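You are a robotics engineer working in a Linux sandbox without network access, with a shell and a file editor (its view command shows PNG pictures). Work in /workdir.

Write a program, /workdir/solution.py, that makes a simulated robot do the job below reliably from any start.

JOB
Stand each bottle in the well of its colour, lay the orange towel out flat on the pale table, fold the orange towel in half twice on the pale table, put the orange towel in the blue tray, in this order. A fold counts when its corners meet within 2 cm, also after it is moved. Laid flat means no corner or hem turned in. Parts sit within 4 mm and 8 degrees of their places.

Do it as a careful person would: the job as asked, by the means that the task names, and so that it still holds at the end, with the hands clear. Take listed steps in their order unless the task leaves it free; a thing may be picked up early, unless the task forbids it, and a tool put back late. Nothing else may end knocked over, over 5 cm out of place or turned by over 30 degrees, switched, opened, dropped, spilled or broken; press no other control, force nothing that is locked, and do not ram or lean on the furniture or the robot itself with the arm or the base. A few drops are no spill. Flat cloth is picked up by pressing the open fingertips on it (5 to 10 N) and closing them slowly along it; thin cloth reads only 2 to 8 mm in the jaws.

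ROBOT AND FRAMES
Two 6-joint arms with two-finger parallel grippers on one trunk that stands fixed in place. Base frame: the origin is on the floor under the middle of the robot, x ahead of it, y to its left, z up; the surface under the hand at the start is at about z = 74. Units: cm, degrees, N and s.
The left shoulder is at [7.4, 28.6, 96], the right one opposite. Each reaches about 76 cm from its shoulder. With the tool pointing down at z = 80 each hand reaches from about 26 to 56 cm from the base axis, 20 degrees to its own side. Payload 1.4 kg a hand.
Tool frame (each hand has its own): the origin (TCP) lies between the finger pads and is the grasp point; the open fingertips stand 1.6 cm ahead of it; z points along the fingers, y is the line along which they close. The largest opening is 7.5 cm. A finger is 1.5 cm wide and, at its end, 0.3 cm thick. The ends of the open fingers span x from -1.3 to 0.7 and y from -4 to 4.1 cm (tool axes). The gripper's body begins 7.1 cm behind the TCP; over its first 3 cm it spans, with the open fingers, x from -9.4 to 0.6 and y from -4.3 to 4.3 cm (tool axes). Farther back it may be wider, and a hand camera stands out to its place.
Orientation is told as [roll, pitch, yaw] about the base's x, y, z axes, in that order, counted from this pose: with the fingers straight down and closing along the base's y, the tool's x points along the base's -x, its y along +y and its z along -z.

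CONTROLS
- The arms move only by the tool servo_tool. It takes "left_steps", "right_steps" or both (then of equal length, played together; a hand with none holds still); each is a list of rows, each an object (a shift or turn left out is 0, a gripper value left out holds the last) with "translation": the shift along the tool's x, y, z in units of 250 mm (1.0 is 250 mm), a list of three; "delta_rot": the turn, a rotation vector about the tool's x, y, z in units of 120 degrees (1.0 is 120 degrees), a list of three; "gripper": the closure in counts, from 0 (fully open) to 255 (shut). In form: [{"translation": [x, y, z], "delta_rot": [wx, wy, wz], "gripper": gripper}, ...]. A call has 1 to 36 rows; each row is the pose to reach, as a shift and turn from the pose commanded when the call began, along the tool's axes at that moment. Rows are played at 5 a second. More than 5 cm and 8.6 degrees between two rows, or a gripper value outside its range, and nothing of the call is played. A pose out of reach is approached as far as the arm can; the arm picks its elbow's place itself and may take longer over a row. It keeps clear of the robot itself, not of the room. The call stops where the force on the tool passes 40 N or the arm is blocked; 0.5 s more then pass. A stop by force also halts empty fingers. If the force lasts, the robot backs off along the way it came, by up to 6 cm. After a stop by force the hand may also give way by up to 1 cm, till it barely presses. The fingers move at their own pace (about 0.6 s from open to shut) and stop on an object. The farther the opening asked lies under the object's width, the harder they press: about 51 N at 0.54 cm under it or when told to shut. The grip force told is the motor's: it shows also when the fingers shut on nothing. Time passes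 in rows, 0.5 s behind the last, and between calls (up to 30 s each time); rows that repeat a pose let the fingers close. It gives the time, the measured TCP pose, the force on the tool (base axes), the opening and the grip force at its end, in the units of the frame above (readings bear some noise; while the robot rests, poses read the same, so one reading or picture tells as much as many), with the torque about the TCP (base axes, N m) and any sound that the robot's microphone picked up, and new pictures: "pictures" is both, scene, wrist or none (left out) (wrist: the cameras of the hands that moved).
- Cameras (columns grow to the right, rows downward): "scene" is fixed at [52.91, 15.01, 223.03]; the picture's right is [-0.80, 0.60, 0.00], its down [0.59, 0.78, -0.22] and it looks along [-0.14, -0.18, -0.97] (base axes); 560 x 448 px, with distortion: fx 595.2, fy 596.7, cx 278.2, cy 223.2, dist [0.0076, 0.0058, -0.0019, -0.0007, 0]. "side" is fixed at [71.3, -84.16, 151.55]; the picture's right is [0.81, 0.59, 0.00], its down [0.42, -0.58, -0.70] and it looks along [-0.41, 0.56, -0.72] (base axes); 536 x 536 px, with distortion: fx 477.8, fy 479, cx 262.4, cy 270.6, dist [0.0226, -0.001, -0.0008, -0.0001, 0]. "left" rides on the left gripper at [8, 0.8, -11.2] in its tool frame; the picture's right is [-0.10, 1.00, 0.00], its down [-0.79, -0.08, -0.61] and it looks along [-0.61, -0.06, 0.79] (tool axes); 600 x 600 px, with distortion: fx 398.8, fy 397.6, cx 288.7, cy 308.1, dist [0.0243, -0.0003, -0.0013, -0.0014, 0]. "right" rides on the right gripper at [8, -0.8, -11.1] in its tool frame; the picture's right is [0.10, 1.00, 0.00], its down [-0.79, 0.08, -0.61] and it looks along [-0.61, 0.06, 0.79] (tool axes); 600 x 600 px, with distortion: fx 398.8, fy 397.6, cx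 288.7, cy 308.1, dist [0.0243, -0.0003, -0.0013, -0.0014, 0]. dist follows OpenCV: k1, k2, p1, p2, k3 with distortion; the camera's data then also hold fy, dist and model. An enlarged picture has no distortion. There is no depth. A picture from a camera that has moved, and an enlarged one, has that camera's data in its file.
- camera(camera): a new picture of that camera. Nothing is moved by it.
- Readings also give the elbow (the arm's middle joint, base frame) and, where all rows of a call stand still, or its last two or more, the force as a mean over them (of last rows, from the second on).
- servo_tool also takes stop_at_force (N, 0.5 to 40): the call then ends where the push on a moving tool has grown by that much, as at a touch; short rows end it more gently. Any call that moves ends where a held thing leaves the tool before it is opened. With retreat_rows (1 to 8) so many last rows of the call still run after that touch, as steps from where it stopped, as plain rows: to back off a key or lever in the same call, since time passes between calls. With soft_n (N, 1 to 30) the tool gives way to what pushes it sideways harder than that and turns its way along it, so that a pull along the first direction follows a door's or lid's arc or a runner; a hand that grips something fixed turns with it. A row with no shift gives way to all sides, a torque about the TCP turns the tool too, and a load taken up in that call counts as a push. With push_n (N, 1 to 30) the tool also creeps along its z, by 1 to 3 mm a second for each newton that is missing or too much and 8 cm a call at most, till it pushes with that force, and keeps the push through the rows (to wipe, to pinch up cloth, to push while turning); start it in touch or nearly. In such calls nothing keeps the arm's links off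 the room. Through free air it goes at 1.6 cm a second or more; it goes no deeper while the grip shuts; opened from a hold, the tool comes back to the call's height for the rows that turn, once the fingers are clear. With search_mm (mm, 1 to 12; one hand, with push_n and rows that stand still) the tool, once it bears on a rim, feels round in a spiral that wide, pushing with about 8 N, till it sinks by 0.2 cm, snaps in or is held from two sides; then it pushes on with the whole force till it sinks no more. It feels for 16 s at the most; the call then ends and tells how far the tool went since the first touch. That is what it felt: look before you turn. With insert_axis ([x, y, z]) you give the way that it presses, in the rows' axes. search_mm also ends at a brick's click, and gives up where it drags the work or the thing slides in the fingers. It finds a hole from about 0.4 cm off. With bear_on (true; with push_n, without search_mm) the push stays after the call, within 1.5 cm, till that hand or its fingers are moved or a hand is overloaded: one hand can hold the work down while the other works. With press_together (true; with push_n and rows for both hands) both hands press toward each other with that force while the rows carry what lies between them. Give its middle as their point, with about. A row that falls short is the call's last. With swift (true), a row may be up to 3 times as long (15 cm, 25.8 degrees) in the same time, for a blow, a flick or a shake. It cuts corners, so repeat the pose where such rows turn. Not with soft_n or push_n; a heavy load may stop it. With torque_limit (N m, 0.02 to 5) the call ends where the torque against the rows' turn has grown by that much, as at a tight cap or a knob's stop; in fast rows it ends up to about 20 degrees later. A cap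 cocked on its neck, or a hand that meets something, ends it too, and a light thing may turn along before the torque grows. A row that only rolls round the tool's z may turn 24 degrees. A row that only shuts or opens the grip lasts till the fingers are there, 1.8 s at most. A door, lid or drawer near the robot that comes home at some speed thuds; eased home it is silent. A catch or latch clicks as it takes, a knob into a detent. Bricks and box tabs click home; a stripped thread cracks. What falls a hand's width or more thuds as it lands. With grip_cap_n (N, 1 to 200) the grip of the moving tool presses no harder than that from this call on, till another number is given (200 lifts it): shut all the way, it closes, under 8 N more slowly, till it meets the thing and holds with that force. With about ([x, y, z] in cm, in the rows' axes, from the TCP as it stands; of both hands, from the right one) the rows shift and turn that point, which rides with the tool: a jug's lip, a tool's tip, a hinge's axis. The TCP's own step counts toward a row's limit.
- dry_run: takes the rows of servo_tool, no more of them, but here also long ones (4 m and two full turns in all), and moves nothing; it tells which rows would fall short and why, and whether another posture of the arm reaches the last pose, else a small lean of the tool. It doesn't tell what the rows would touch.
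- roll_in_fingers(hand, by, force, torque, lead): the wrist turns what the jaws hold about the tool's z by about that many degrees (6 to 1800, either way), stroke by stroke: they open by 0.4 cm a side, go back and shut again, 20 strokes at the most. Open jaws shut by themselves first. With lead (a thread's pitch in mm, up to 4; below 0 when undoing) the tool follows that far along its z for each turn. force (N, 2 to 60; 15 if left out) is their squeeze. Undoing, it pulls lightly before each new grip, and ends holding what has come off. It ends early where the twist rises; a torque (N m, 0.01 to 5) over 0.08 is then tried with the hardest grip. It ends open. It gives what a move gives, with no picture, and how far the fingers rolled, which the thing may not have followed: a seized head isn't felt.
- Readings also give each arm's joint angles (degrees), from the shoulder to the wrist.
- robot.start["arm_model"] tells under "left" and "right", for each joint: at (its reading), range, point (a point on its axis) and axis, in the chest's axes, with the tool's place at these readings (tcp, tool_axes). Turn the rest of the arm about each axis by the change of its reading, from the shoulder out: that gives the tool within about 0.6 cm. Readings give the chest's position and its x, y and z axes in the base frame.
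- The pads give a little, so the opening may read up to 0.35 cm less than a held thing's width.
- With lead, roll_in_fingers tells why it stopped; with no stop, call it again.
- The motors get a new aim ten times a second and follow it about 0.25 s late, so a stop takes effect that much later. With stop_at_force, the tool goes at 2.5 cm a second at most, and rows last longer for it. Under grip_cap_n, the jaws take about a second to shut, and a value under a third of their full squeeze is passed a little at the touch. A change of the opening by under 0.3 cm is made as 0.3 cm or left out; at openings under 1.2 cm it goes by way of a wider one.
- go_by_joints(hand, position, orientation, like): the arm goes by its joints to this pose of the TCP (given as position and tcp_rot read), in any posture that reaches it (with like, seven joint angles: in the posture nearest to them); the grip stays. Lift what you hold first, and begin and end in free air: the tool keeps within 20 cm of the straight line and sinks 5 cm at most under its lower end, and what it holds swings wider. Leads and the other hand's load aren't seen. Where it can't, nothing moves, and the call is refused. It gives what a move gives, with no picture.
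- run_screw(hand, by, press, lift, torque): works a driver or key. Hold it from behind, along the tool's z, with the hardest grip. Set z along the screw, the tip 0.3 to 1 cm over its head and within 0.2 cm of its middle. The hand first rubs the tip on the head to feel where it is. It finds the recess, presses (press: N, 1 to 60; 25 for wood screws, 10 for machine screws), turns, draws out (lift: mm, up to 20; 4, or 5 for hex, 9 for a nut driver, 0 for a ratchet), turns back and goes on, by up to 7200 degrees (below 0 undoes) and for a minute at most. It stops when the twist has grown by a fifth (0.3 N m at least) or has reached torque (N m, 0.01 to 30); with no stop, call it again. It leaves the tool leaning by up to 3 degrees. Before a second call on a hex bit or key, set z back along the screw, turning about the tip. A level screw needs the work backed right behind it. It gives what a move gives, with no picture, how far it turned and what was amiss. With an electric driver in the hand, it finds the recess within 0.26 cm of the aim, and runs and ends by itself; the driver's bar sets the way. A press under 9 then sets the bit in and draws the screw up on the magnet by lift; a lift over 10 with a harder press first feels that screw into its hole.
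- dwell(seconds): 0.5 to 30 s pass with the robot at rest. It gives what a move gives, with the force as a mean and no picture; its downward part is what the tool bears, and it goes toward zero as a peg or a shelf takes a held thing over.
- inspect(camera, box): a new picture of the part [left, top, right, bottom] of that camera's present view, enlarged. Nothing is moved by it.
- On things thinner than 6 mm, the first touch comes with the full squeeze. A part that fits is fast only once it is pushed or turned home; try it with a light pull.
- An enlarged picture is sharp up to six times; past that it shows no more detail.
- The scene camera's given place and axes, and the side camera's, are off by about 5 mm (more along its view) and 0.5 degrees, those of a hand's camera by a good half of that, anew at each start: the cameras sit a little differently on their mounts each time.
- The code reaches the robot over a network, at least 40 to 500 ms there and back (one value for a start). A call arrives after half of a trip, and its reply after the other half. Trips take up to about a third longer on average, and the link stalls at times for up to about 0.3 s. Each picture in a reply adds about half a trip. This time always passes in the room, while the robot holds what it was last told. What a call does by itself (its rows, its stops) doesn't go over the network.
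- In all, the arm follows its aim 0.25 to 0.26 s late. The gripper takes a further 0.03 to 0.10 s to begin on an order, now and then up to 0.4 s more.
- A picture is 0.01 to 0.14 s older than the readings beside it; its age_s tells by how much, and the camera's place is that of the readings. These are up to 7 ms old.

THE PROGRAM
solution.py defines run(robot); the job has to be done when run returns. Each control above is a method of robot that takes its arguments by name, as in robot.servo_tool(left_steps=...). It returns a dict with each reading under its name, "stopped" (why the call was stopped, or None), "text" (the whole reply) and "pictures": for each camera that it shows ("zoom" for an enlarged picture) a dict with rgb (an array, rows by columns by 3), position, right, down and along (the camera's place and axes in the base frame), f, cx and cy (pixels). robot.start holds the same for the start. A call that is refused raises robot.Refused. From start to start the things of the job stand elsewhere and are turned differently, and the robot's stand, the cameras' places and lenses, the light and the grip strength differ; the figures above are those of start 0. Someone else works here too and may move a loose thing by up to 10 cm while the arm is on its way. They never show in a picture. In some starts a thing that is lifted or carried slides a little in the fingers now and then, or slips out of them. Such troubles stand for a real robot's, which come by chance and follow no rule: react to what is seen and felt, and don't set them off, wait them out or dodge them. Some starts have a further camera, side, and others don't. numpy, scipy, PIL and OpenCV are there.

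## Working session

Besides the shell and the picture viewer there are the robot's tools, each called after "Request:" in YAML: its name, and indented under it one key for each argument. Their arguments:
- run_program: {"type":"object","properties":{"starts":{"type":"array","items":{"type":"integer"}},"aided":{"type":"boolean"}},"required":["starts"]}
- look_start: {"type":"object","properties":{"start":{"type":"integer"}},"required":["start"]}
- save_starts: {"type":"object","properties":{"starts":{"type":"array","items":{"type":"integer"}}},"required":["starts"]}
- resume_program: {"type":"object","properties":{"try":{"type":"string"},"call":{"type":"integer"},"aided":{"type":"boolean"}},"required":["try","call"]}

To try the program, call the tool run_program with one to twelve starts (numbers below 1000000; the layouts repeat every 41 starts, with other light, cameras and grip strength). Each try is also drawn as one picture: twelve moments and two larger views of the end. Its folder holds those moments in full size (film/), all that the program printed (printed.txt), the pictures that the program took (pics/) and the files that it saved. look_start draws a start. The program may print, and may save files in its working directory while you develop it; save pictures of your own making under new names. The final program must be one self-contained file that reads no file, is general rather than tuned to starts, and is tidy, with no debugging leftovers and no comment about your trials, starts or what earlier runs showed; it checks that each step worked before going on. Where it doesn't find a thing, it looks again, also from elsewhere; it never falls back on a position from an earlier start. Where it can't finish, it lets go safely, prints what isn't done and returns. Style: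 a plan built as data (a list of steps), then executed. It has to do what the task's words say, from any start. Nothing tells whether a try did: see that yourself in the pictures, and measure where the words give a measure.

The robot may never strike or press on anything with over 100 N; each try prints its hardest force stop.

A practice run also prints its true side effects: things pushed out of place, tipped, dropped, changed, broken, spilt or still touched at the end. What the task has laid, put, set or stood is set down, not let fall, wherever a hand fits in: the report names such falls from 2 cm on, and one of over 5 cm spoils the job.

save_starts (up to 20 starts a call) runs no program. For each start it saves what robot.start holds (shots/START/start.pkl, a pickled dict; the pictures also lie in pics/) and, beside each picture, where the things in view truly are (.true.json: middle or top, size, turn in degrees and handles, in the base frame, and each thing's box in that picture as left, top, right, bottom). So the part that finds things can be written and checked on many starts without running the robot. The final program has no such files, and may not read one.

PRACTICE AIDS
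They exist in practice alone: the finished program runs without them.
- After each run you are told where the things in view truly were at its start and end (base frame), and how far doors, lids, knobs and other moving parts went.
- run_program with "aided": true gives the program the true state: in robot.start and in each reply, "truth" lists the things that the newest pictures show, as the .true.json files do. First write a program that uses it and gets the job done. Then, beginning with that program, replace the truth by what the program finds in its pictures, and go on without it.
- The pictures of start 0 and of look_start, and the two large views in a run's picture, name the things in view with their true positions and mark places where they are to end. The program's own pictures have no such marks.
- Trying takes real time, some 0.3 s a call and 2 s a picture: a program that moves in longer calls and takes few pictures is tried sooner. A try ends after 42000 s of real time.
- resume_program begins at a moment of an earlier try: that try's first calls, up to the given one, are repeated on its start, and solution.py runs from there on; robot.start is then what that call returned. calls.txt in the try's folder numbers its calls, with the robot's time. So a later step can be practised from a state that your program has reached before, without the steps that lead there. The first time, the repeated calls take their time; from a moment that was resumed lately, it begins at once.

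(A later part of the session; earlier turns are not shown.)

```bash
cd /workdir && dev/l.sh 035_start22 'push_n|w 0' | cut -c1-260; python3 dev/s.py 035_start22 7 250 9 999
```

```text
[10 222s] TOWEL area 1315.62 at [ 46.02 -12.75] 1.23 sides [29.27 44.33 29.1 42.95] ragged 0.65 flaws [1.9, 0.1, 1.1, 0.8]
[10 222s] TRUE [ 70. -26. 74.3 68.3 3.3 75.1 25.4 1.9 75.1 25.5 -27.2 75.1] top 75.5 open 0.97 gaps03,12,01,23 [44.52 42.92 29.35 29.1 ]
[10 222s] False
[10 222s] take edge 3.0 {'left': ((-126.0), ([-0.12, -0.17, -0.98])), 'right': ((122.0), ([-0.06, 0.09, -0.99]))}
[13 230s] sight left [(([-0.23, -0.64, 0. ]), (1.1))]
[14 230s] sight right [(([-0.59, 0.42, 0. ]), (1.3))]
[16 235s] mv l tip [27.25 -1.31 74.58] err [-0.08 0.57 -0.09] 1.21 F [ 0.3 -1.3 7.8] w 0.27 {'push_n': 6} 
[17 238s] mv r tip [ 26.48 -25.3 74.35] err [-0.68 -0.55 -0.3 ] 1.54 F [-2.8 -0.5 8.2] w 0.57 {'push_n': 6} 
[18 239s] mv l tip [27.58 -1.69 77.79] err [ 0.32 -0.38 -0.28] 0.24 F [ 0.6 -1.5 -1.9] w 0.27 
[18 239s] mv r tip [ 27.1 -25.02 77.76] err [ 0.62 0.29 -0.09] 0.2 F [ 0.3 0.1 -0.2] w 0.57 
[20 239s] TRUE [ 70. -26. 74.3 68.4 3.3 75.1 28.8 -0.6 79.2 28.5 -24.6 78.8] top 79.2 open 0.94 gaps03,12,01,23 [41.52 39.79 29.34 24. ]
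[21 243s] mv l tip [ 30.31 -0.68 101.05] err [ 0.12 -0.47 0.05] 1.13 F [-0.9 3.1 -3. ] w 0.25 
[21 243s] mv r tip [ 30.03 -25.72 100.97] err [-0.15 0.48 -0.02] 1.22 F [ 0. -0.5 -2.3] w 0.55 
[22 243s] far edge [30.31 -1.58 0. ] 0.09 {'left': ([ 3.18, -2.35, 0.57]), 'right': ([2.63, 2.29, 0.35])}
[26 243s] TRUE [ 55.8 -28.9 74.3 55.6 0.5 75.3 30.6 0.2 102.5 30.7 -25.2 102.1] top 102.5 open 0.58 gaps03,12,01,23 [25.37 25. 29.4 25.4 ]
[27 248s] mv l tip [48.4 -2.26 77.77] err [ 0.09 -0.42 0.27] 0.98 F [-3.3 2.4 0. ] w 0.25 
[27 248s] mv r tip [ 48.72 -27.29 77.61] err [-0.19 0.54 0.11] 0.82 F [-5.1 -0.3 0.8] w 0.55 
[28 248s] crease 60 [0.55 0.52]
[29 250s] mv l tip [49.7 -2.11 77.12] err [ 0.28 -0.29 0.13] 0.7 F [ 3.6 -3.7 0.1] w 0.25 
[29 250s] mv r tip [ 49.72 -27.39 77.16] err [-0.21 0.44 0.16] 0.76 F [-4.4 0.6 2. ] w 0.55 
[30 250s] crease 85 [0.47 0.55]
[33 250s] TRUE [ 55.8 -28.9 74.3 55.5 0.5 75.3 50.1 -1. 78.6 51.5 -26.2 78.5] top 78.7 open 0.51 gaps03,12,01,23 [ 5.08 5.6 29.4 25.24]
[39 258s] TOWEL area 686.28 at [ 43.16 -14.8 ] 0.06 sides [29.9 22.4 29.16 22.34] ragged 0.56 flaws [0.5, 0.3, 1.4, 0.1]
[39 258s] TRUE [ 55.8 -28.9 74.3 55.6 0.5 75. 52.8 1.1 75. 55.7 -28.4 75.4] top 76.7 open 0.51 gaps03,12,01,23 [ 0.51 2.86 29.4 29.64]
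[39 258s] FOLD1
[39 258s] slide 1.38 {'left': (([-45. , 44.94]), ([-0.5 , 0.26])), 'right': (([ 15. , 104.94]), ([0., 0.]))}
[43 273s] mv l tip [29.41 -7.49 74.92] err [ 0.9 -0.48 -0.26] 1.02 F [ 2.7 -1.2 3.2] w 6.03 {'push_n': 2} 
[43 273s] mv r tip [ 49.31 -22.42 74.47] err [-0.14 -0.38 -0.74] 1.29 F [-2.3 -2.5 2.9] w 6.03 {'push_n': 2} 
[47 279s] TOWEL area 669.47 at [ 39.35 -15.05] -7.14 sides [21.7 29.6 22.13 29.33] ragged 0.5 flaws [0.2, 0.1, 0.0, 0.3]
[47 279s] TRUE [56.6 -5.3 74.3 27.2 -2.1 74.3 27. -2.8 75.1 56. -5.3 75.4] top 76.4 open 0.51 gaps03,12,01,23 [ 0.6 0.73 29.57 29.11]
[47 279s] TURNED
[47 279s] take edge 4.38 {'left': ((-137.0), ([-0.22, -0.36, -0.91])), 'right': ((115.0), ([-0.06, 0.42, -0.91]))}
[50 286s] sight left [(([ 0.14, -0.28, 0. ]), (1.6))]
[51 286s] sight right [(([-0.51, -0.26, 0. ]), (0.2))]
[53 292s] mv l tip [28.9 -6.57 74.9 ] err [-0.29 -0.19 0.25] 0.7 F [-2.1 4.7 9.2] w 0.63 {'push_n': 6} 
[54 295s] mv r tip [ 26.44 -21.07 74.66] err [-0.43 0.15 -0.01] 1.12 F [-2.1 -3.5 13.4] w 0.65 {'push_n': 6} 
[55 296s] mv l tip [28.99 -6.66 77.9 ] err [ 0.09 -0.09 -0.51] 0.56 F [ 1.7 -3.1 -1.6] w 0.63 
[55 296s] mv r tip [ 26.64 -21.04 78.03] err [ 0.22 0.03 -0.15] 0.58 F [ 1.7 -0.1 -0.8] w 0.63 
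[57 296s] TRUE [55.9 -4.8 74.3 30. -5.6 77.7 29.3 -6.3 80.2 55.3 -4.9 75.4] top 80.2 open 0.48 gaps03,12,01,23 [ 0.61 0.99 25.91 26.04]
[58 299s] mv l tip [35.1 -6.62 82.14] err [ 0.39 -0.2 0.16] 1.18 F [-4.6 2. 0.4] w 0.61 
[58 299s] mv r tip [ 32.91 -22.24 81.74] err [ 0.33 0.1 -0.25] 0.52 F [-2.3 0.1 0.6] w 0.63 
[59 299s] far edge [29.22 0.44 0. ] 2.26 {'left': ([ 3.16, -3.58, 0.91]), 'right': ([2.99, 3.47, 0.66])}
[62 299s] TRUE [55.9 -4.8 74.3 36.1 -5.7 82.2 36.2 -6.3 84.7 55.3 -4.9 75.4] top 84.7 open 0.38 gaps03,12,01,23 [ 0.61 0.61 19.82 19.15]
[63 303s] mv l tip [48.39 -8.06 78.37] err [0.05 0.01 0.28] 0.27 F [-2.9 1.9 0.2] w 0.61 
[63 303s] mv r tip [ 47.74 -24.12 77.66] err [ 0.68 -0.07 -0.44] 1.27 F [-2.8 1.1 1.2] w 0.61 
[64 303s] crease 45 [ 1.08 -0.44]
[65 306s] mv l tip [50.58 -8.41 77.83] err [-0.02 -0.04 0.24] 0.56 F [ 0. -0.1 -0.1] w 0.61 
[65 306s] mv r tip [ 47.06 -23.81 77.34] err [ 0.6 0.08 -0.27] 1.19 F [-1.2 -0.1 0.3] w 0.5 
[66 306s] crease 43 [ 0.45 -0.01]
[69 306s] TRUE [56.3 -4.9 74.3 51.3 -7.9 77.8 51.5 -8. 80.3 55.7 -5. 75.4] top 80.3 open 0.27 gaps03,12,01,23 [0.61 0.22 5.83 5.16]
[75 314s] TOWEL area 349.74 at [ 46.57 -15.65] -6.12 sides [22.79 14.15 22.28 14.83] ragged 0.85 flaws [3.3, 1.5, 0.4, 4.1]
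[75 314s] TRUE [56.3 -4.9 74.3 54.1 -6.4 77.2 56.6 -6.2 76. 55.7 -4.9 74.9] top 77.9 open 0.27 gaps03,12,01,23 [0.6 2.51 2.66 1.58]
[75 314s] FOLD2
30
```

View /workdir/viz/a.jpg

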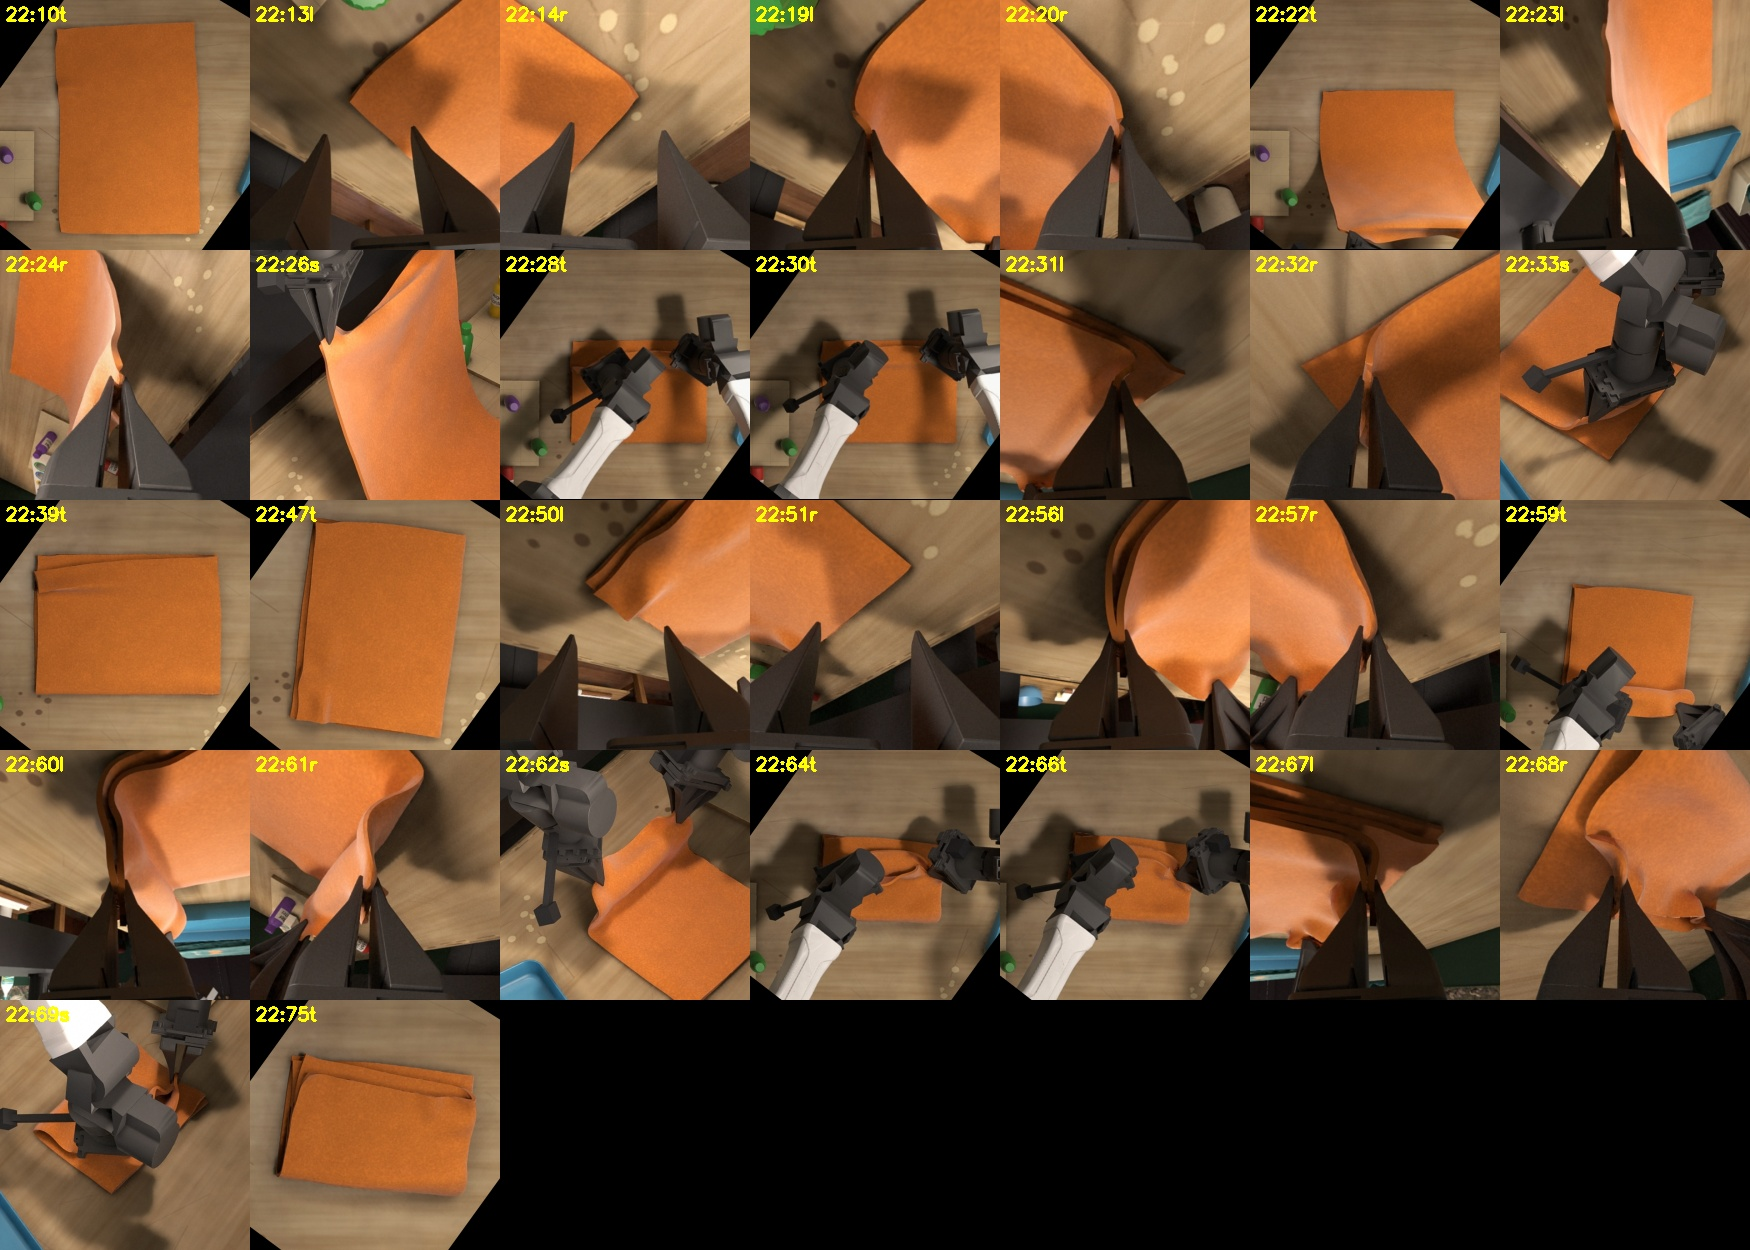

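```bash
cd /workdir && cat dev/s.py; tail -5 runs/035_start22/calls.txt; python3 - <<'E'
import sys;sys.path.insert(0,'dev')
from v import *
vs=views('035_start22')
print([(v.n,v.name) if hasattr(v,'n') else v for v in vs][:3])
E
cat dev/v.py
```

```text
#!/usr/bin/env python3
# s.py run cols size first last [names]: views and side pictures in order; full scene views skipped
import sys,glob,os;sys.path.insert(0,'/workdir/dev');os.chdir('/tmp')
from v import *
import sol
def items(run,a,b,names=()):
    I=[]
    for v in views(run):
        if not a<=v.n<=b or (names and v.name not in names): continue
        if v.name=='scene':
            c=v.point(np.array(v.rgb.shape[1::-1])/2,74);r=sol.norm(c-v.pose.p)*v.rgb.shape[0]/v.K[0,0]/2
            if r>42 and 'full' not in names: continue
            I.append((v.n,v.from_above(v.rgb,sol.Grid.around(c,r,r/250),74.6)[::-1,::-1],'top'))
        else: I.append((v.n,v.rgb[30:480,75:525],v.name[0]))
    for f in glob.glob(f'/workdir/runs/{run}/d*_side.jpg'):
        n=int(os.path.basename(f)[1:].split('_')[0])
        if a<=n<=b and (not names or 'side' in names): I.append((n,cv2.imread(f)[...,::-1],'side'))
    return sorted(I,key=lambda i:i[0])
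if __name__=='__main__':
    a=sys.argv;I=[(r.split('start')[1]+':%d%s'%(n,k[0]),im) for r in a[1].split(',') for n,im,k in items(r,int(a[4]),int(a[5]),a[6:])]
    montage([i[1] for i in I],int(a[2]),'/workdir/viz/a.jpg',[i[0] for i in I],int(a[3]));print(len(I))
210 309.7 s servo_tool
211 310.9 s servo_tool
212 314.2 s servo_tool
213 314.4 s camera
214 314.9 s inspect
[(6, 'scene'), (7, 'scene'), (9, 'scene')]
#!/usr/bin/env python3
# v.py run cols size first last [name]: views from views.pkl
import sys,glob,cv2
sys.path.insert(0,'/workdir/dev')
from common import *
def views(run):
    import sol
    out=[]
    with open(f'/workdir/runs/{run}/views.pkl','rb') as f:
        while True:
            try: d=pickle.load(f)
            except EOFError: break
            v=sol.View(cv2.imdecode(d['jpg'],1),d['K'],sol.Pose(*d['pose']));v.balance=d['balance'];v.n=d['n'];v.name=d['name'];v.truth=d['truth'];v.tools={h:sol.Pose(*p) for h,p in d['tools'].items()};v.openings=d['openings'];out.append(v)
    return out
if __name__=='__main__':
    a=sys.argv;V=[v for v in views(a[1]) if int(a[4])<=v.n<=int(a[5]) and (len(a)<7 or v.name in a[6:])]
    montage([v.rgb for v in V],int(a[2]),'/workdir/viz/a.jpg',[v.n for v in V],int(a[3]));print(len(V))
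```

```bash
cd /workdir && python3 - <<'E'
import sys;sys.path.insert(0,'dev')
from s import *
I=[i for i in items('035_start22',0,999) if i[0] in (39,47,50,56,67,75)]
montage([i[1] for i in I],3,'/workdir/viz/a.jpg',[i[0] for i in I],520)
E
```

```text
(no output)
```

View /workdir/viz/a.jpg

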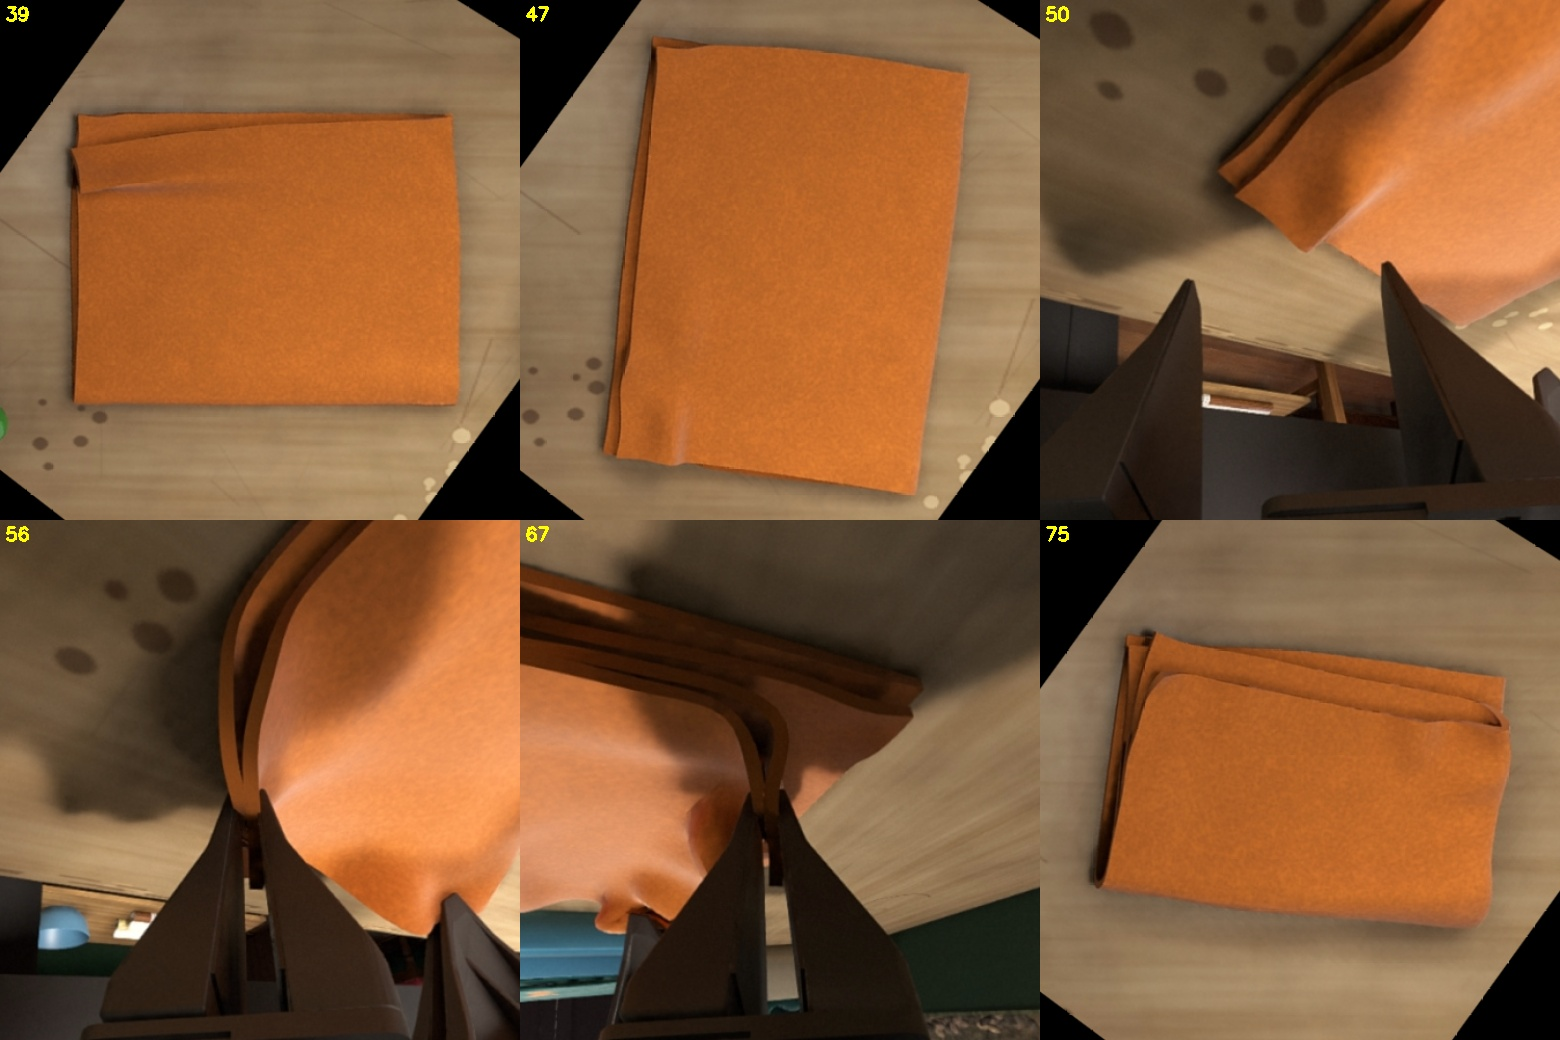

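```bash
cd /workdir; python3 - <<'E'
import sys;sys.path.insert(0,'dev')
from s import *
I=[i for i in items('035_start22',0,999) if i[0] in (59,62,64,66,68,69)]
montage([i[1] for i in I],3,'/workdir/viz/a.jpg',[i[0] for i in I],480)
E
```

```text
(no output)
```

View /workdir/viz/a.jpg

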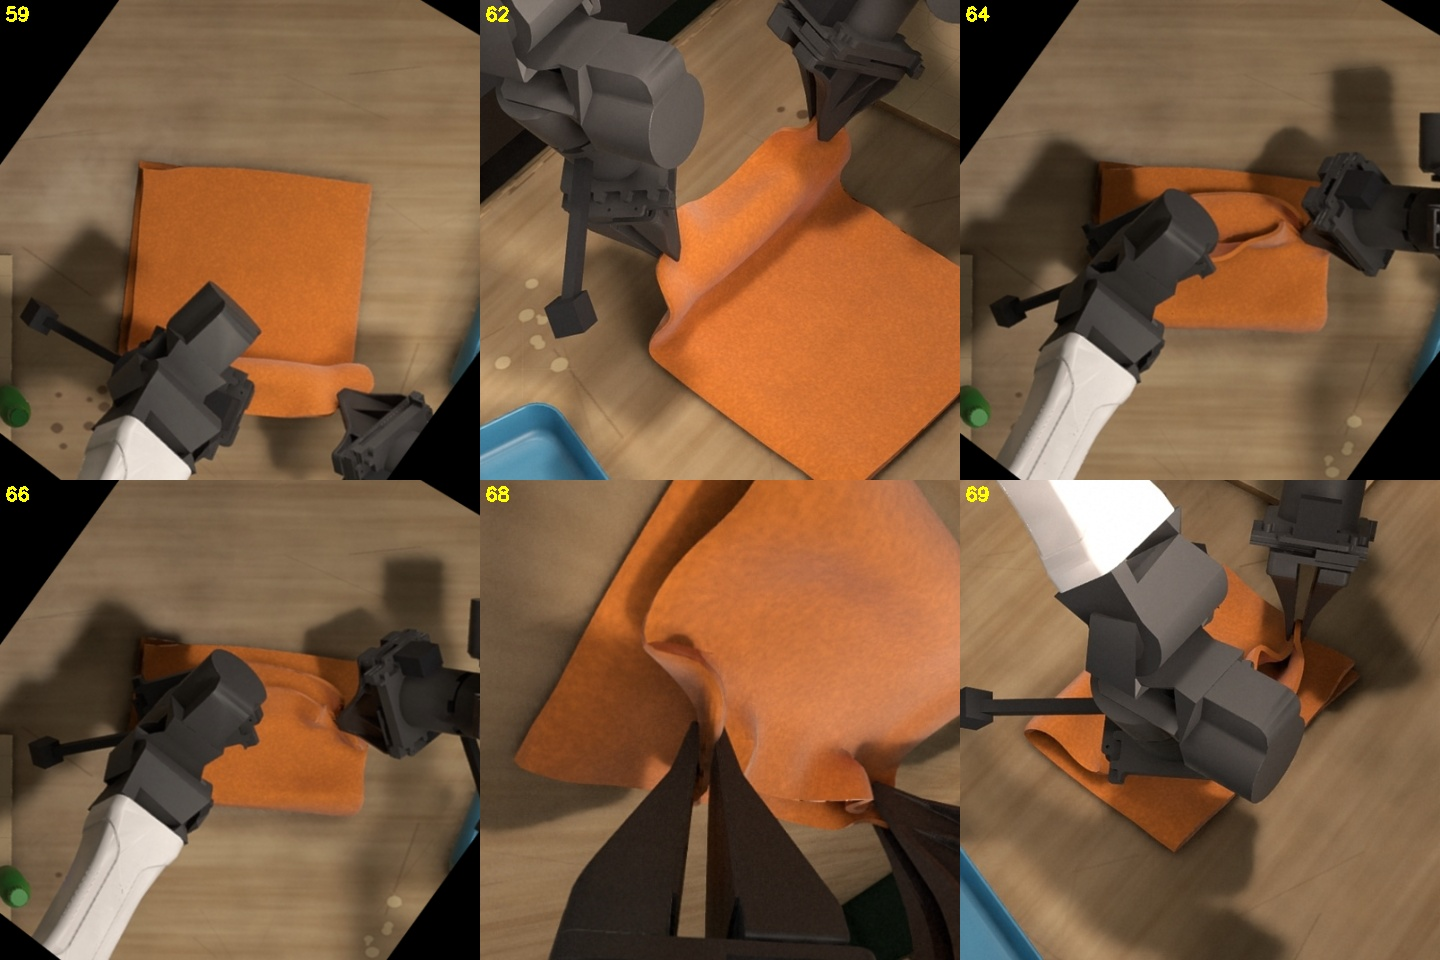

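```bash
cd /workdir
python3 - <<'E'
import json,glob
for s in range(30):
    T={}
    for f in glob.glob(f'/workdir/shots/{s}/**/*.true.json',recursive=True):
        d=json.load(open(f))
        for t in (d if isinstance(d,list) else d.get('things',d.get('truth'))): T[t['name']]=t
    t=T.get('blue tray')
    if s==0: print(t)
    print(s,[t[k] for k in t if k in('middle','centre','center','pos','position','yaw','turn','yaw_deg','turned')],end=' | ')
E
cat src/t16.py; cat dev/w1.py
```

```text
{'name': 'blue tray', 'centre': [32.7, -45.9, 75.7], 'size': [24.0, 33.0, 3.5], 'yaw': -67.0, 'tilt': 0, 'foot_top_z': [74.0, 77.5], 'box': [-26, 281, 3, 333]}
0 [[32.7, -45.9, 75.7], -67.0] | def run(robot):
    rig=Rig(robot)
    for a in rig.arms.values(): a.errors=np.zeros(16)
    arm=rig.arms['right'];print([(j['range']) for j in robot.start['arm_model']['right']['joints']] if 'joints' in robot.start['arm_model']['right'] else robot.start['arm_model']['right'])
    def show(goal):
        r=_S['last'];print('goal q',inverse('right',goal),'read',np.array(r['right_joint angles']),'err',arm.read.p-goal.p,'%.1f'%norm(turn_vector(goal.R.T@arm.read.R)),arm.force,[l for l in r['text'].split('\n') if 'reach' in l or 'stop' in l])
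    def to(goal):
        rows=rig.commands({'right':[goal]},10)['right']
        for k in range(0,len(rows),36):
            rig.call('servo_tool',right_steps=rig.steps('right',rows[k:k+36]));arm.told=rows[k:k+36][-1]
        show(goal)
    to(forward('right',[-21,40,70,80,-15,0]))
    for e in (55,45,38,34,30,26,22):
        g=forward('right',[-21,62+(38-e)/2,e,78+(38-e)/2,-15,0]);to(g)
        rig.call('dwell',seconds=1);show(g)
    to(forward('right',[-21,40,70,80,-15,0]))
    for p in (84,86,88,90):
        to(forward('right',[-21,60,40,p,-15,0]))
    to(forward('right',[-21,40,70,80,-15,0]))
# offline: towel motions with ideal perception
import sys,time,os; sys.path.insert(0,'/workdir/dev');os.chdir('/tmp')
from b1 import *
from v import views
def sheet(pose,l,w):
    r=placed(pose,rectangle(l,w));P=np.vstack([np.linspace(a,b,int(norm(a-b)*4),endpoint=False) for a,b in zip(r,np.roll(r,-1,0))]);return Outline(P,np.ones(len(P),bool))
v=[v for v in views('006_start7') if v.n==26][0];heap=find_towel(v,lambda P:P[:,0]<0)
S={}
sol.survey_towel=lambda rig,room,h=0:(raise_hands(rig,room.obstacles()),clear_view(rig,WORK_AREA.points(),room.obstacles()))
sol.sight_corner=lambda rig,hand,p,h:0*p
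sol.find_far_edge=lambda o,near,w:Pose(placed(near,[30,0,0]),near.R)
sol.find_crease=sol.find_towel=lambda *a:None
Rig.look=lambda s,p:None
sol.PICS=False
for s in map(int,sys.argv[1:]) if sys.argv[1:] else range(30):
    room=true_room(s);room.bottles={c:room.over_well(c,-WELL_DEPTH) for c in COLOURS};F=Fake(s);rig=Rig(F)
    gap,lane=plan_lane(room.obstacles());out=[];t0=time.time()
    def do(n,f):
        try: sol.survey_towel(rig,room);f()
        except Trouble as e: out.append((n,str(e)))
    room.towel=heap._replace(points=heap.points-heap.points.mean(0)+at_height(common.truth(s)['orange towel']['centre'],74))
    do('shake',lambda:shake_out(rig,room,lane))
    do('draw',lambda:draw_out(rig,room,lane,placed(lane,[[4,14.9,0],[4,-14.9,0]])))
    room.towel=sheet(Pose(placed(lane,[22.4,0,0]),lane.R),44.8,29.8);do('fold1',lambda:fold_towel(rig,room,1))
    mid=Pose(placed(lane,[17,0,0]),lane.R)
    do('turn',lambda:slide_towel(rig,room,shifted(mid,[2,0,0]),Pose(mid.p,mid.R@turn('z',90)),{h:np.array([7.5*k,10.5*k,1.2]) for h,k in HANDS.items()}))
    room.towel=sheet(mid,29.8,22.6);do('fold2',lambda:fold_towel(rig,room,2))
    g=frame(placed(lane,[17,-2,0]),-30)
    do('put',lambda:put_in_tray(rig,room,Pose(placed(g,[-7.5,0,0]),g.R)))
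    print(s,'gap %.1f'%gap,lane.p[:2],bearing(lane.R[:,0]).round(),out,'%.0fs sim %.0fs cpu'%(F.t,time.time()-t0),flush=True)Traceback (most recent call last):
  File "<stdin>", line 9, in <module>
TypeError: 'NoneType' object is not iterable
```

```bash
cd /workdir && python3 - <<'E'
import sys;sys.path.insert(0,'dev')
import common,numpy as np
for s in range(30):
    t=common.truth(s).get('blue tray')
    if t: print(s,t['centre'][:2],'long',(t['yaw']+90+90)%180-90,'dL %.0f'%np.hypot(t['centre'][0]-6,t['centre'][1]-30),end=' | ')
E
sed -n '/^class Room/,$p' src/p4_see.py; sed -n '/^def find_tray/,/^def /p' src/p4_see.py
```

```text
0 [32.7, -45.9] long 23.0 dL 80 | 2 [39.4, -49.1] long -18.0 dL 86 | 3 [47.6, -54.4] long -26.0 dL 94 | 5 [40.7, -42.1] long 6.0 dL 80 | 6 [45.7, -39.9] long -20.0 dL 80 | 7 [38.4, -48.6] long 1.0 dL 85 | 8 [39.1, -41.8] long 17.0 dL 79 | 9 [37.1, -58.0] long 25.0 dL 93 | 10 [43.9, -53.8] long 11.0 dL 92 | 12 [37.3, -43.7] long -21.0 dL 80 | 13 [39.0, -45.3] long -6.0 dL 82 | 14 [36.6, -40.0] long -5.0 dL 76 | 15 [34.3, -48.1] long 2.0 dL 83 | 18 [40.9, -53.8] long -9.0 dL 91 | 19 [43.2, -41.8] long -17.0 dL 81 | 20 [39.7, -42.5] long 0.0 dL 80 | 21 [35.7, -43.8] long 12.0 dL 80 | 22 [44.6, -51.5] long -20.0 dL 90 | 23 [37.5, -57.2] long -19.0 dL 93 | 24 [44.3, -46.4] long 1.0 dL 85 | 25 [40.7, -44.9] long -13.0 dL 83 | 26 [33.5, -46.2] long -19.0 dL 81 | 27 [37.2, -36.5] long -24.0 dL 73 | 28 [35.6, -43.0] long 8.0 dL 79 | 29 [37.3, -38.7] long 6.0 dL 75 | class Room:
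    """Where the rigid things were last seen."""

    def __init__(self):
        self.wall = self.board = self.tray = self.holder = self.held = self.towel = None
        self.tray_home, self.misses = None, 0
        self.bottles = {}
        self.cloth = np.zeros((0, 3))

    def off_towel(self, points):
        return np.min(norm(points[:, None] - self.cloth), axis=1, initial=99)

    def ground(self, point):
        on_board = np.all(abs(local(self.board, point))[..., :2] < BOARD_SIZE[:2] / 2 + 0.7, -1)
        return np.where(on_board, BOARD_Z, TABLE_Z)

    def over_well(self, colour, height, facing=0):
        pose, wells = self.holder
        return Pose(placed(pose, wells[colour] + height * UP), pose.R @ turn("z", facing))

    def seated(self, colour):
        bottle = self.bottles.get(colour)
        return bool(bottle and norm(bottle.p - self.over_well(colour, -WELL_DEPTH).p) < 0.7)

    def obstacles(self, but=()):
        boxes = {colour: Box(Pose(placed(bottle, 4 * UP), bottle.R), 2.8 * UP, BOTTLE_RADIUS)
                 for colour, bottle in self.bottles.items()}
        if self.wall:
            boxes["wall"] = slab(shifted(self.wall, [0, 5, -10]), np.array([200, 10, 200]))
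        if self.holder:
            boxes["holder"] = slab(shifted(self.holder.pose, -HOLDER_SIZE[2] * UP), HOLDER_SIZE)
        if self.board:
            boxes["board"] = slab(self.board, BOARD_SIZE)
        if self.tray:
            boxes["tray"] = slab(self.tray, TRAY_SIZE, 0.5)
        return [box for name, box in boxes.items() if name not in but]


def find_tray(view, hidden):
    region = hull_mask(view.rgb.shape, view.pixel(TABLE.corners()))
    scale = view.K[0, 0] / (view.pose.p[2] - TABLE_Z)
    parts = patches(morph(coloured(view, "pale blue") & region, cv2.MORPH_OPEN, 2), 150 * scale ** 2)
    if not parts:
        raise Trouble("the blue tray is not in sight")
    trace = view.point(np.argwhere(parts[0])[:, ::-1], TABLE_Z + TRAY_SIZE[2])
    middle, _, yaw = cv2.minAreaRect(trace[:, :2].astype(np.float32))
    misfit, pose = min((fit_outline(view, parts[0], TRAY, frame(at_height(middle, TABLE_Z), facing),
                                    np.array([20, 20, 0, 0, 0, 60]), hidden | coloured(view, "orange"))
                        for facing in (yaw, yaw + 90)), key=lambda fit: fit[0])
    dbg("tray", misfit, pose.p, bearing(pose.R[:, 0]))  #dbg
    if misfit > 0.8:
        raise Trouble("the blue tray cannot be made out")
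    return pose


def slab(pose, size, rounding=0.0):
```

```bash
cd /workdir && python3 - <<'E'
import sys;sys.path.insert(0,'dev')
from ed import *
fn('p8_towel','put_in_tray','''def put_in_tray(rig, room, edge):
    """Hang the folded towel by the middle of an edge, whose x points into it, and trail it in."""
    hand, obstacles = "right", room.obstacles(but=["tray"])
    goal = frame(room.tray.p, bearing(room.tray.R[:, 0] * np.sign(room.tray.R[0, 0])))
    pinch = Pinch(placed(edge, [5.0, 0, 3.6 * LAYER]), bearing(edge.R[:, 0]), 7.2, 17.0)
    then = joined(Pose(placed(goal, [-11, 0, 5]), goal.R), inverted(edge))
    cost, poses = plan_pinches(rig, {hand: pinch}, room.obstacles(), 5, {hand: then})
    dbg("put", cost, yaw_of(poses[hand].R), poses[hand].R[:, 2])  #dbg
    if np.isinf(cost):
        raise Trouble("the folded towel is out of reach")
    hover(rig, poses, room.obstacles(), pinch.opening)
    pinch_cloth(rig, {hand: pinch}, poses)
    dbg_hold(rig, True)  #dbg
    R = attitude(yaws_to(edge, poses)[hand])

    def over(line, ahead, height, lean):
        return {hand: Pose(placed(line, [ahead, 0, height]), line.R @ turn("y", -lean) @ R)}, 20

    carry(rig, [over(edge, 6, 11, 10), over(edge, 9, 18, 0), over(edge, 12, 26, 0)], obstacles, speed=10)
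    dbg_hold(rig, True)  #dbg
    carry(rig, [over(goal, 12, 26, 0)], obstacles, speed=10, rest=3)
    dbg_hold(rig, True)  #dbg
    carry(rig, [over(goal, 8, 19, 0), over(goal, 0, 12, 15)], obstacles, speed=8)
    dbg_hold(rig, True)  #dbg
    carry(rig, [over(goal, -6, 6.5, 25), over(goal, -9, 3.5, 30)], obstacles, speed=8)
    dbg_hold(rig, True)  #dbg
    let_go(rig, {hand: -goal.R[:, 0]}, obstacles, 5.5)
    survey_towel(rig, room, 4 * LAYER)
''')
E
cat > src/t17.py <<'E'
PICS=True
def run(robot):
    rig=resumed_rig(robot);room=Room();survey_bench(rig,room);survey_towel(rig,room,2.4)
    try:
        s=fit_sheet(room.towel)
        put_in_tray(rig,room,edge_between(s.corners[1],s.corners[2]))
    except Trouble as e: print('trouble',e);dbg_hold(rig,True);[rig.hand_view(h) for h in HANDS]
E
python3 dev/build.py res t17; sed -i 's/g=frame(placed(lane,\[17,-2,0\]),-30)/g=frame(placed(lane,[23,-3.5,0]),85)/' dev/w1.py; python3 dev/w1.py 22 0 3
```

```text
2075 lines
22 gap 5.7 [ 23. -13.] 0.0 [] 162s sim 6s cpu
  !! right [ 21.82 -50.79  79.11] [-63.83  26.53 121.68  36.21  16.54  -4.02] slack 51.8 clear -0.5
  !! right [ 21.36 -50.98  80.45] [-64.75  24.47 120.85  39.36  16.46  -3.07] slack 48.6 clear -0.8
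  !! right [ 20.89 -51.18  81.79] [-65.67  22.54 119.85  42.55  16.38  -2.11] slack 45.5 clear -0.4
  !! right [ 20.43 -51.38  83.13] [-66.59  20.76 118.67  45.76  16.29  -1.15] slack 42.2 clear -0.9
0 gap 4.1 [ 23. -11.] 4.0 [] 171s sim 6s cpu
3 gap 4.0 [ 23.  -16.5] -4.0 [] 170s sim 6s cpu
```

Request:
resume_program:
  try: "035_start22"
  call: 214
  aided: true

```text
start 22: the program ran to its end; ended at 360 s after 34 calls; force stops 0; side effects: none; picture: runs/036_start22/film.png
truly, at the start (base frame, cm): white bottle holder middle [39.7, 33.8, 76.3], turned 101.0 degrees; green treatment bottle middle [32.6, 8.0, 78.9], turned -40.0 degrees; blue treatment bottle middle [30.3, 32.9, 78.9], turned 127.0 degrees; yellow treatment bottle middle [30.7, 22.9, 78.9], turned 11.0 degrees; purple treatment bottle middle [42.0, 14.0, 78.9], turned -60.0 degrees; red treatment bottle middle [23.6, 14.7, 75.4], turned 90.0 degrees; orange towel middle [42.7, -13.0, 76.3], its own corners [[52.0, -13.4, 74.3], [46.7, -2.8, 74.3], [36.7, -0.6, 77.9], [33.2, -24.0, 74.3]], 27% lying open; pale table top [55.0, -29.2, 74.0], turned 90.0 degrees; towel tray top [44.6, -51.5, 74.4], turned -110.0 degrees; small project board middle [37.1, 20.6, 74.4], turned -90.0 degrees; blue tray middle [44.6, -51.5, 75.7], turned -110.0 degrees
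truly, at the end (base frame, cm): white bottle holder middle [39.7, 33.8, 76.3], turned 101.0 degrees; green treatment bottle middle [32.6, 8.0, 78.9], turned -40.0 degrees; blue treatment bottle middle [30.3, 32.9, 78.9], turned 127.0 degrees; yellow treatment bottle middle [30.7, 22.9, 78.9], turned 11.0 degrees; purple treatment bottle middle [42.0, 14.0, 78.9], turned -60.0 degrees; red treatment bottle middle [23.6, 14.7, 75.4], turned 90.0 degrees; orange towel middle [43.8, -49.1, 75.8], its own corners [[50.9, -56.6, 74.7], [52.6, -57.0, 77.3], [50.8, -60.8, 75.3], [50.7, -58.9, 74.7]], 29% lying open; pale table top [55.0, -29.2, 74.0], turned 90.0 degrees; towel tray top [44.6, -51.5, 74.4], turned -110.0 degrees; blue tray middle [44.6, -51.5, 75.7], turned -110.0 degrees; small project board middle [37.1, 20.6, 74.4], turned -90.0 degrees
```

```bash
cd /workdir; dev/l.sh 036_start22 'push_n|w [01]' | cut -c1-260; python3 dev/s.py 036_start22 6 280 9 999
```

```text
[8 0s] TOWEL area 349.73 at [ 46.59 -15.63] -6.21 sides [22.85 14.16 22.29 14.76] ragged 0.83 flaws [3.4, 1.4, 0.5, 5.0]
[8 0s] TRUE [56.3 -4.9 74.3 54.1 -6.4 77.2 56.6 -6.2 76. 55.7 -4.9 74.9] top 77.9 open 0.27 gaps03,12,01,23 [0.6 2.51 2.66 1.58]
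[8 0s] put 0.0 -5.43 [ 0.03 0.29 -0.96]
[12 332s] mv r tip [ 45.41 -21.47 74.62] err [-0.34 0.32 0.51] 2.79 F [-1.1 -4.1 15.2] w 1.09 {'push_n': 6} 
[13 334s] mv r tip [ 45.66 -21.63 76.87] err [ 0.27 -0.13 -1.26] 0.76 F [ 0.3 -0.1 -0.8] w 1.07 
[16 334s] TRUE [56.5 -5. 74.3 54.3 -6.3 77.2 56.7 -6.2 76. 55.9 -4.9 74.9] top 81.5 open 0.23 gaps03,12,01,23 [0.61 2.4 2.56 1.53]
[17 338s] mv r tip [ 46.41 -14.7 100.31] err [-0.13 0.19 0.32] 0.81 F [ 0.8 -1. -0.9] w 1.05 
[19 338s] TRUE [ 55.1 -15.6 80.7 54.3 -12.2 84.3 58.1 -13. 85.4 56.8 -14.1 83.1] top 105.7 open 0.09 gaps03,12,01,23 [2.27 3.88 3.49 1.7 ]
[20 344s] mv r tip [ 54.18 -56.21 100.33] err [-0.01 0.37 0.34] 1.82 F [-3.6 0.6 -2.9] w 0.92 
[22 344s] TRUE [ 52.7 -61.4 80. 55.8 -62.7 84.6 53.8 -66. 85.7 53.2 -63.6 82.8] top 105.5 open 0.09 gaps03,12,01,23 [2.26 3.86 3.36 2.47]
[23 348s] mv r tip [ 43.61 -52.18 86.04] err [0.64 0.11 0.07] 1.2 F [ 2.4 -2.1 0.3] w 0.9 
[25 348s] TRUE [ 51.4 -56.4 74.7 54.6 -57.8 76. 51. -60.7 75.4 51.2 -58.9 74.7] top 90.4 open 0.17 gaps03,12,01,23 [2.51 4.62 3.49 1.81]
[26 352s] mv r tip [ 34.31 -48.95 77.28] err [-0.22 0.06 -0.19] 1.17 F [1.4 0. 0.5] w 0.86 
[28 352s] TRUE [ 50.8 -56.6 74.7 52.6 -57. 77.3 50.8 -60.8 75.4 50.7 -58.9 74.8] top 81.1 open 0.26 gaps03,12,01,23 [2.3 4.2 1.84 1.9 ]
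[34 359s] TOWEL area 359.27 at [ 41.82 -50.17] -18.57 sides [14.06 21.15 16.99 21.64] ragged 1.27 flaws [0.9, 1.1, 23.9, 2.9, 1.8]
[34 359s] TRUE [ 50.9 -56.6 74.7 52.6 -57. 77.3 50.8 -60.8 75.3 50.7 -58.9 74.7] top 78.6 open 0.29 gaps03,12,01,23 [2.31 4.2 1.75 1.9 ]
11
```

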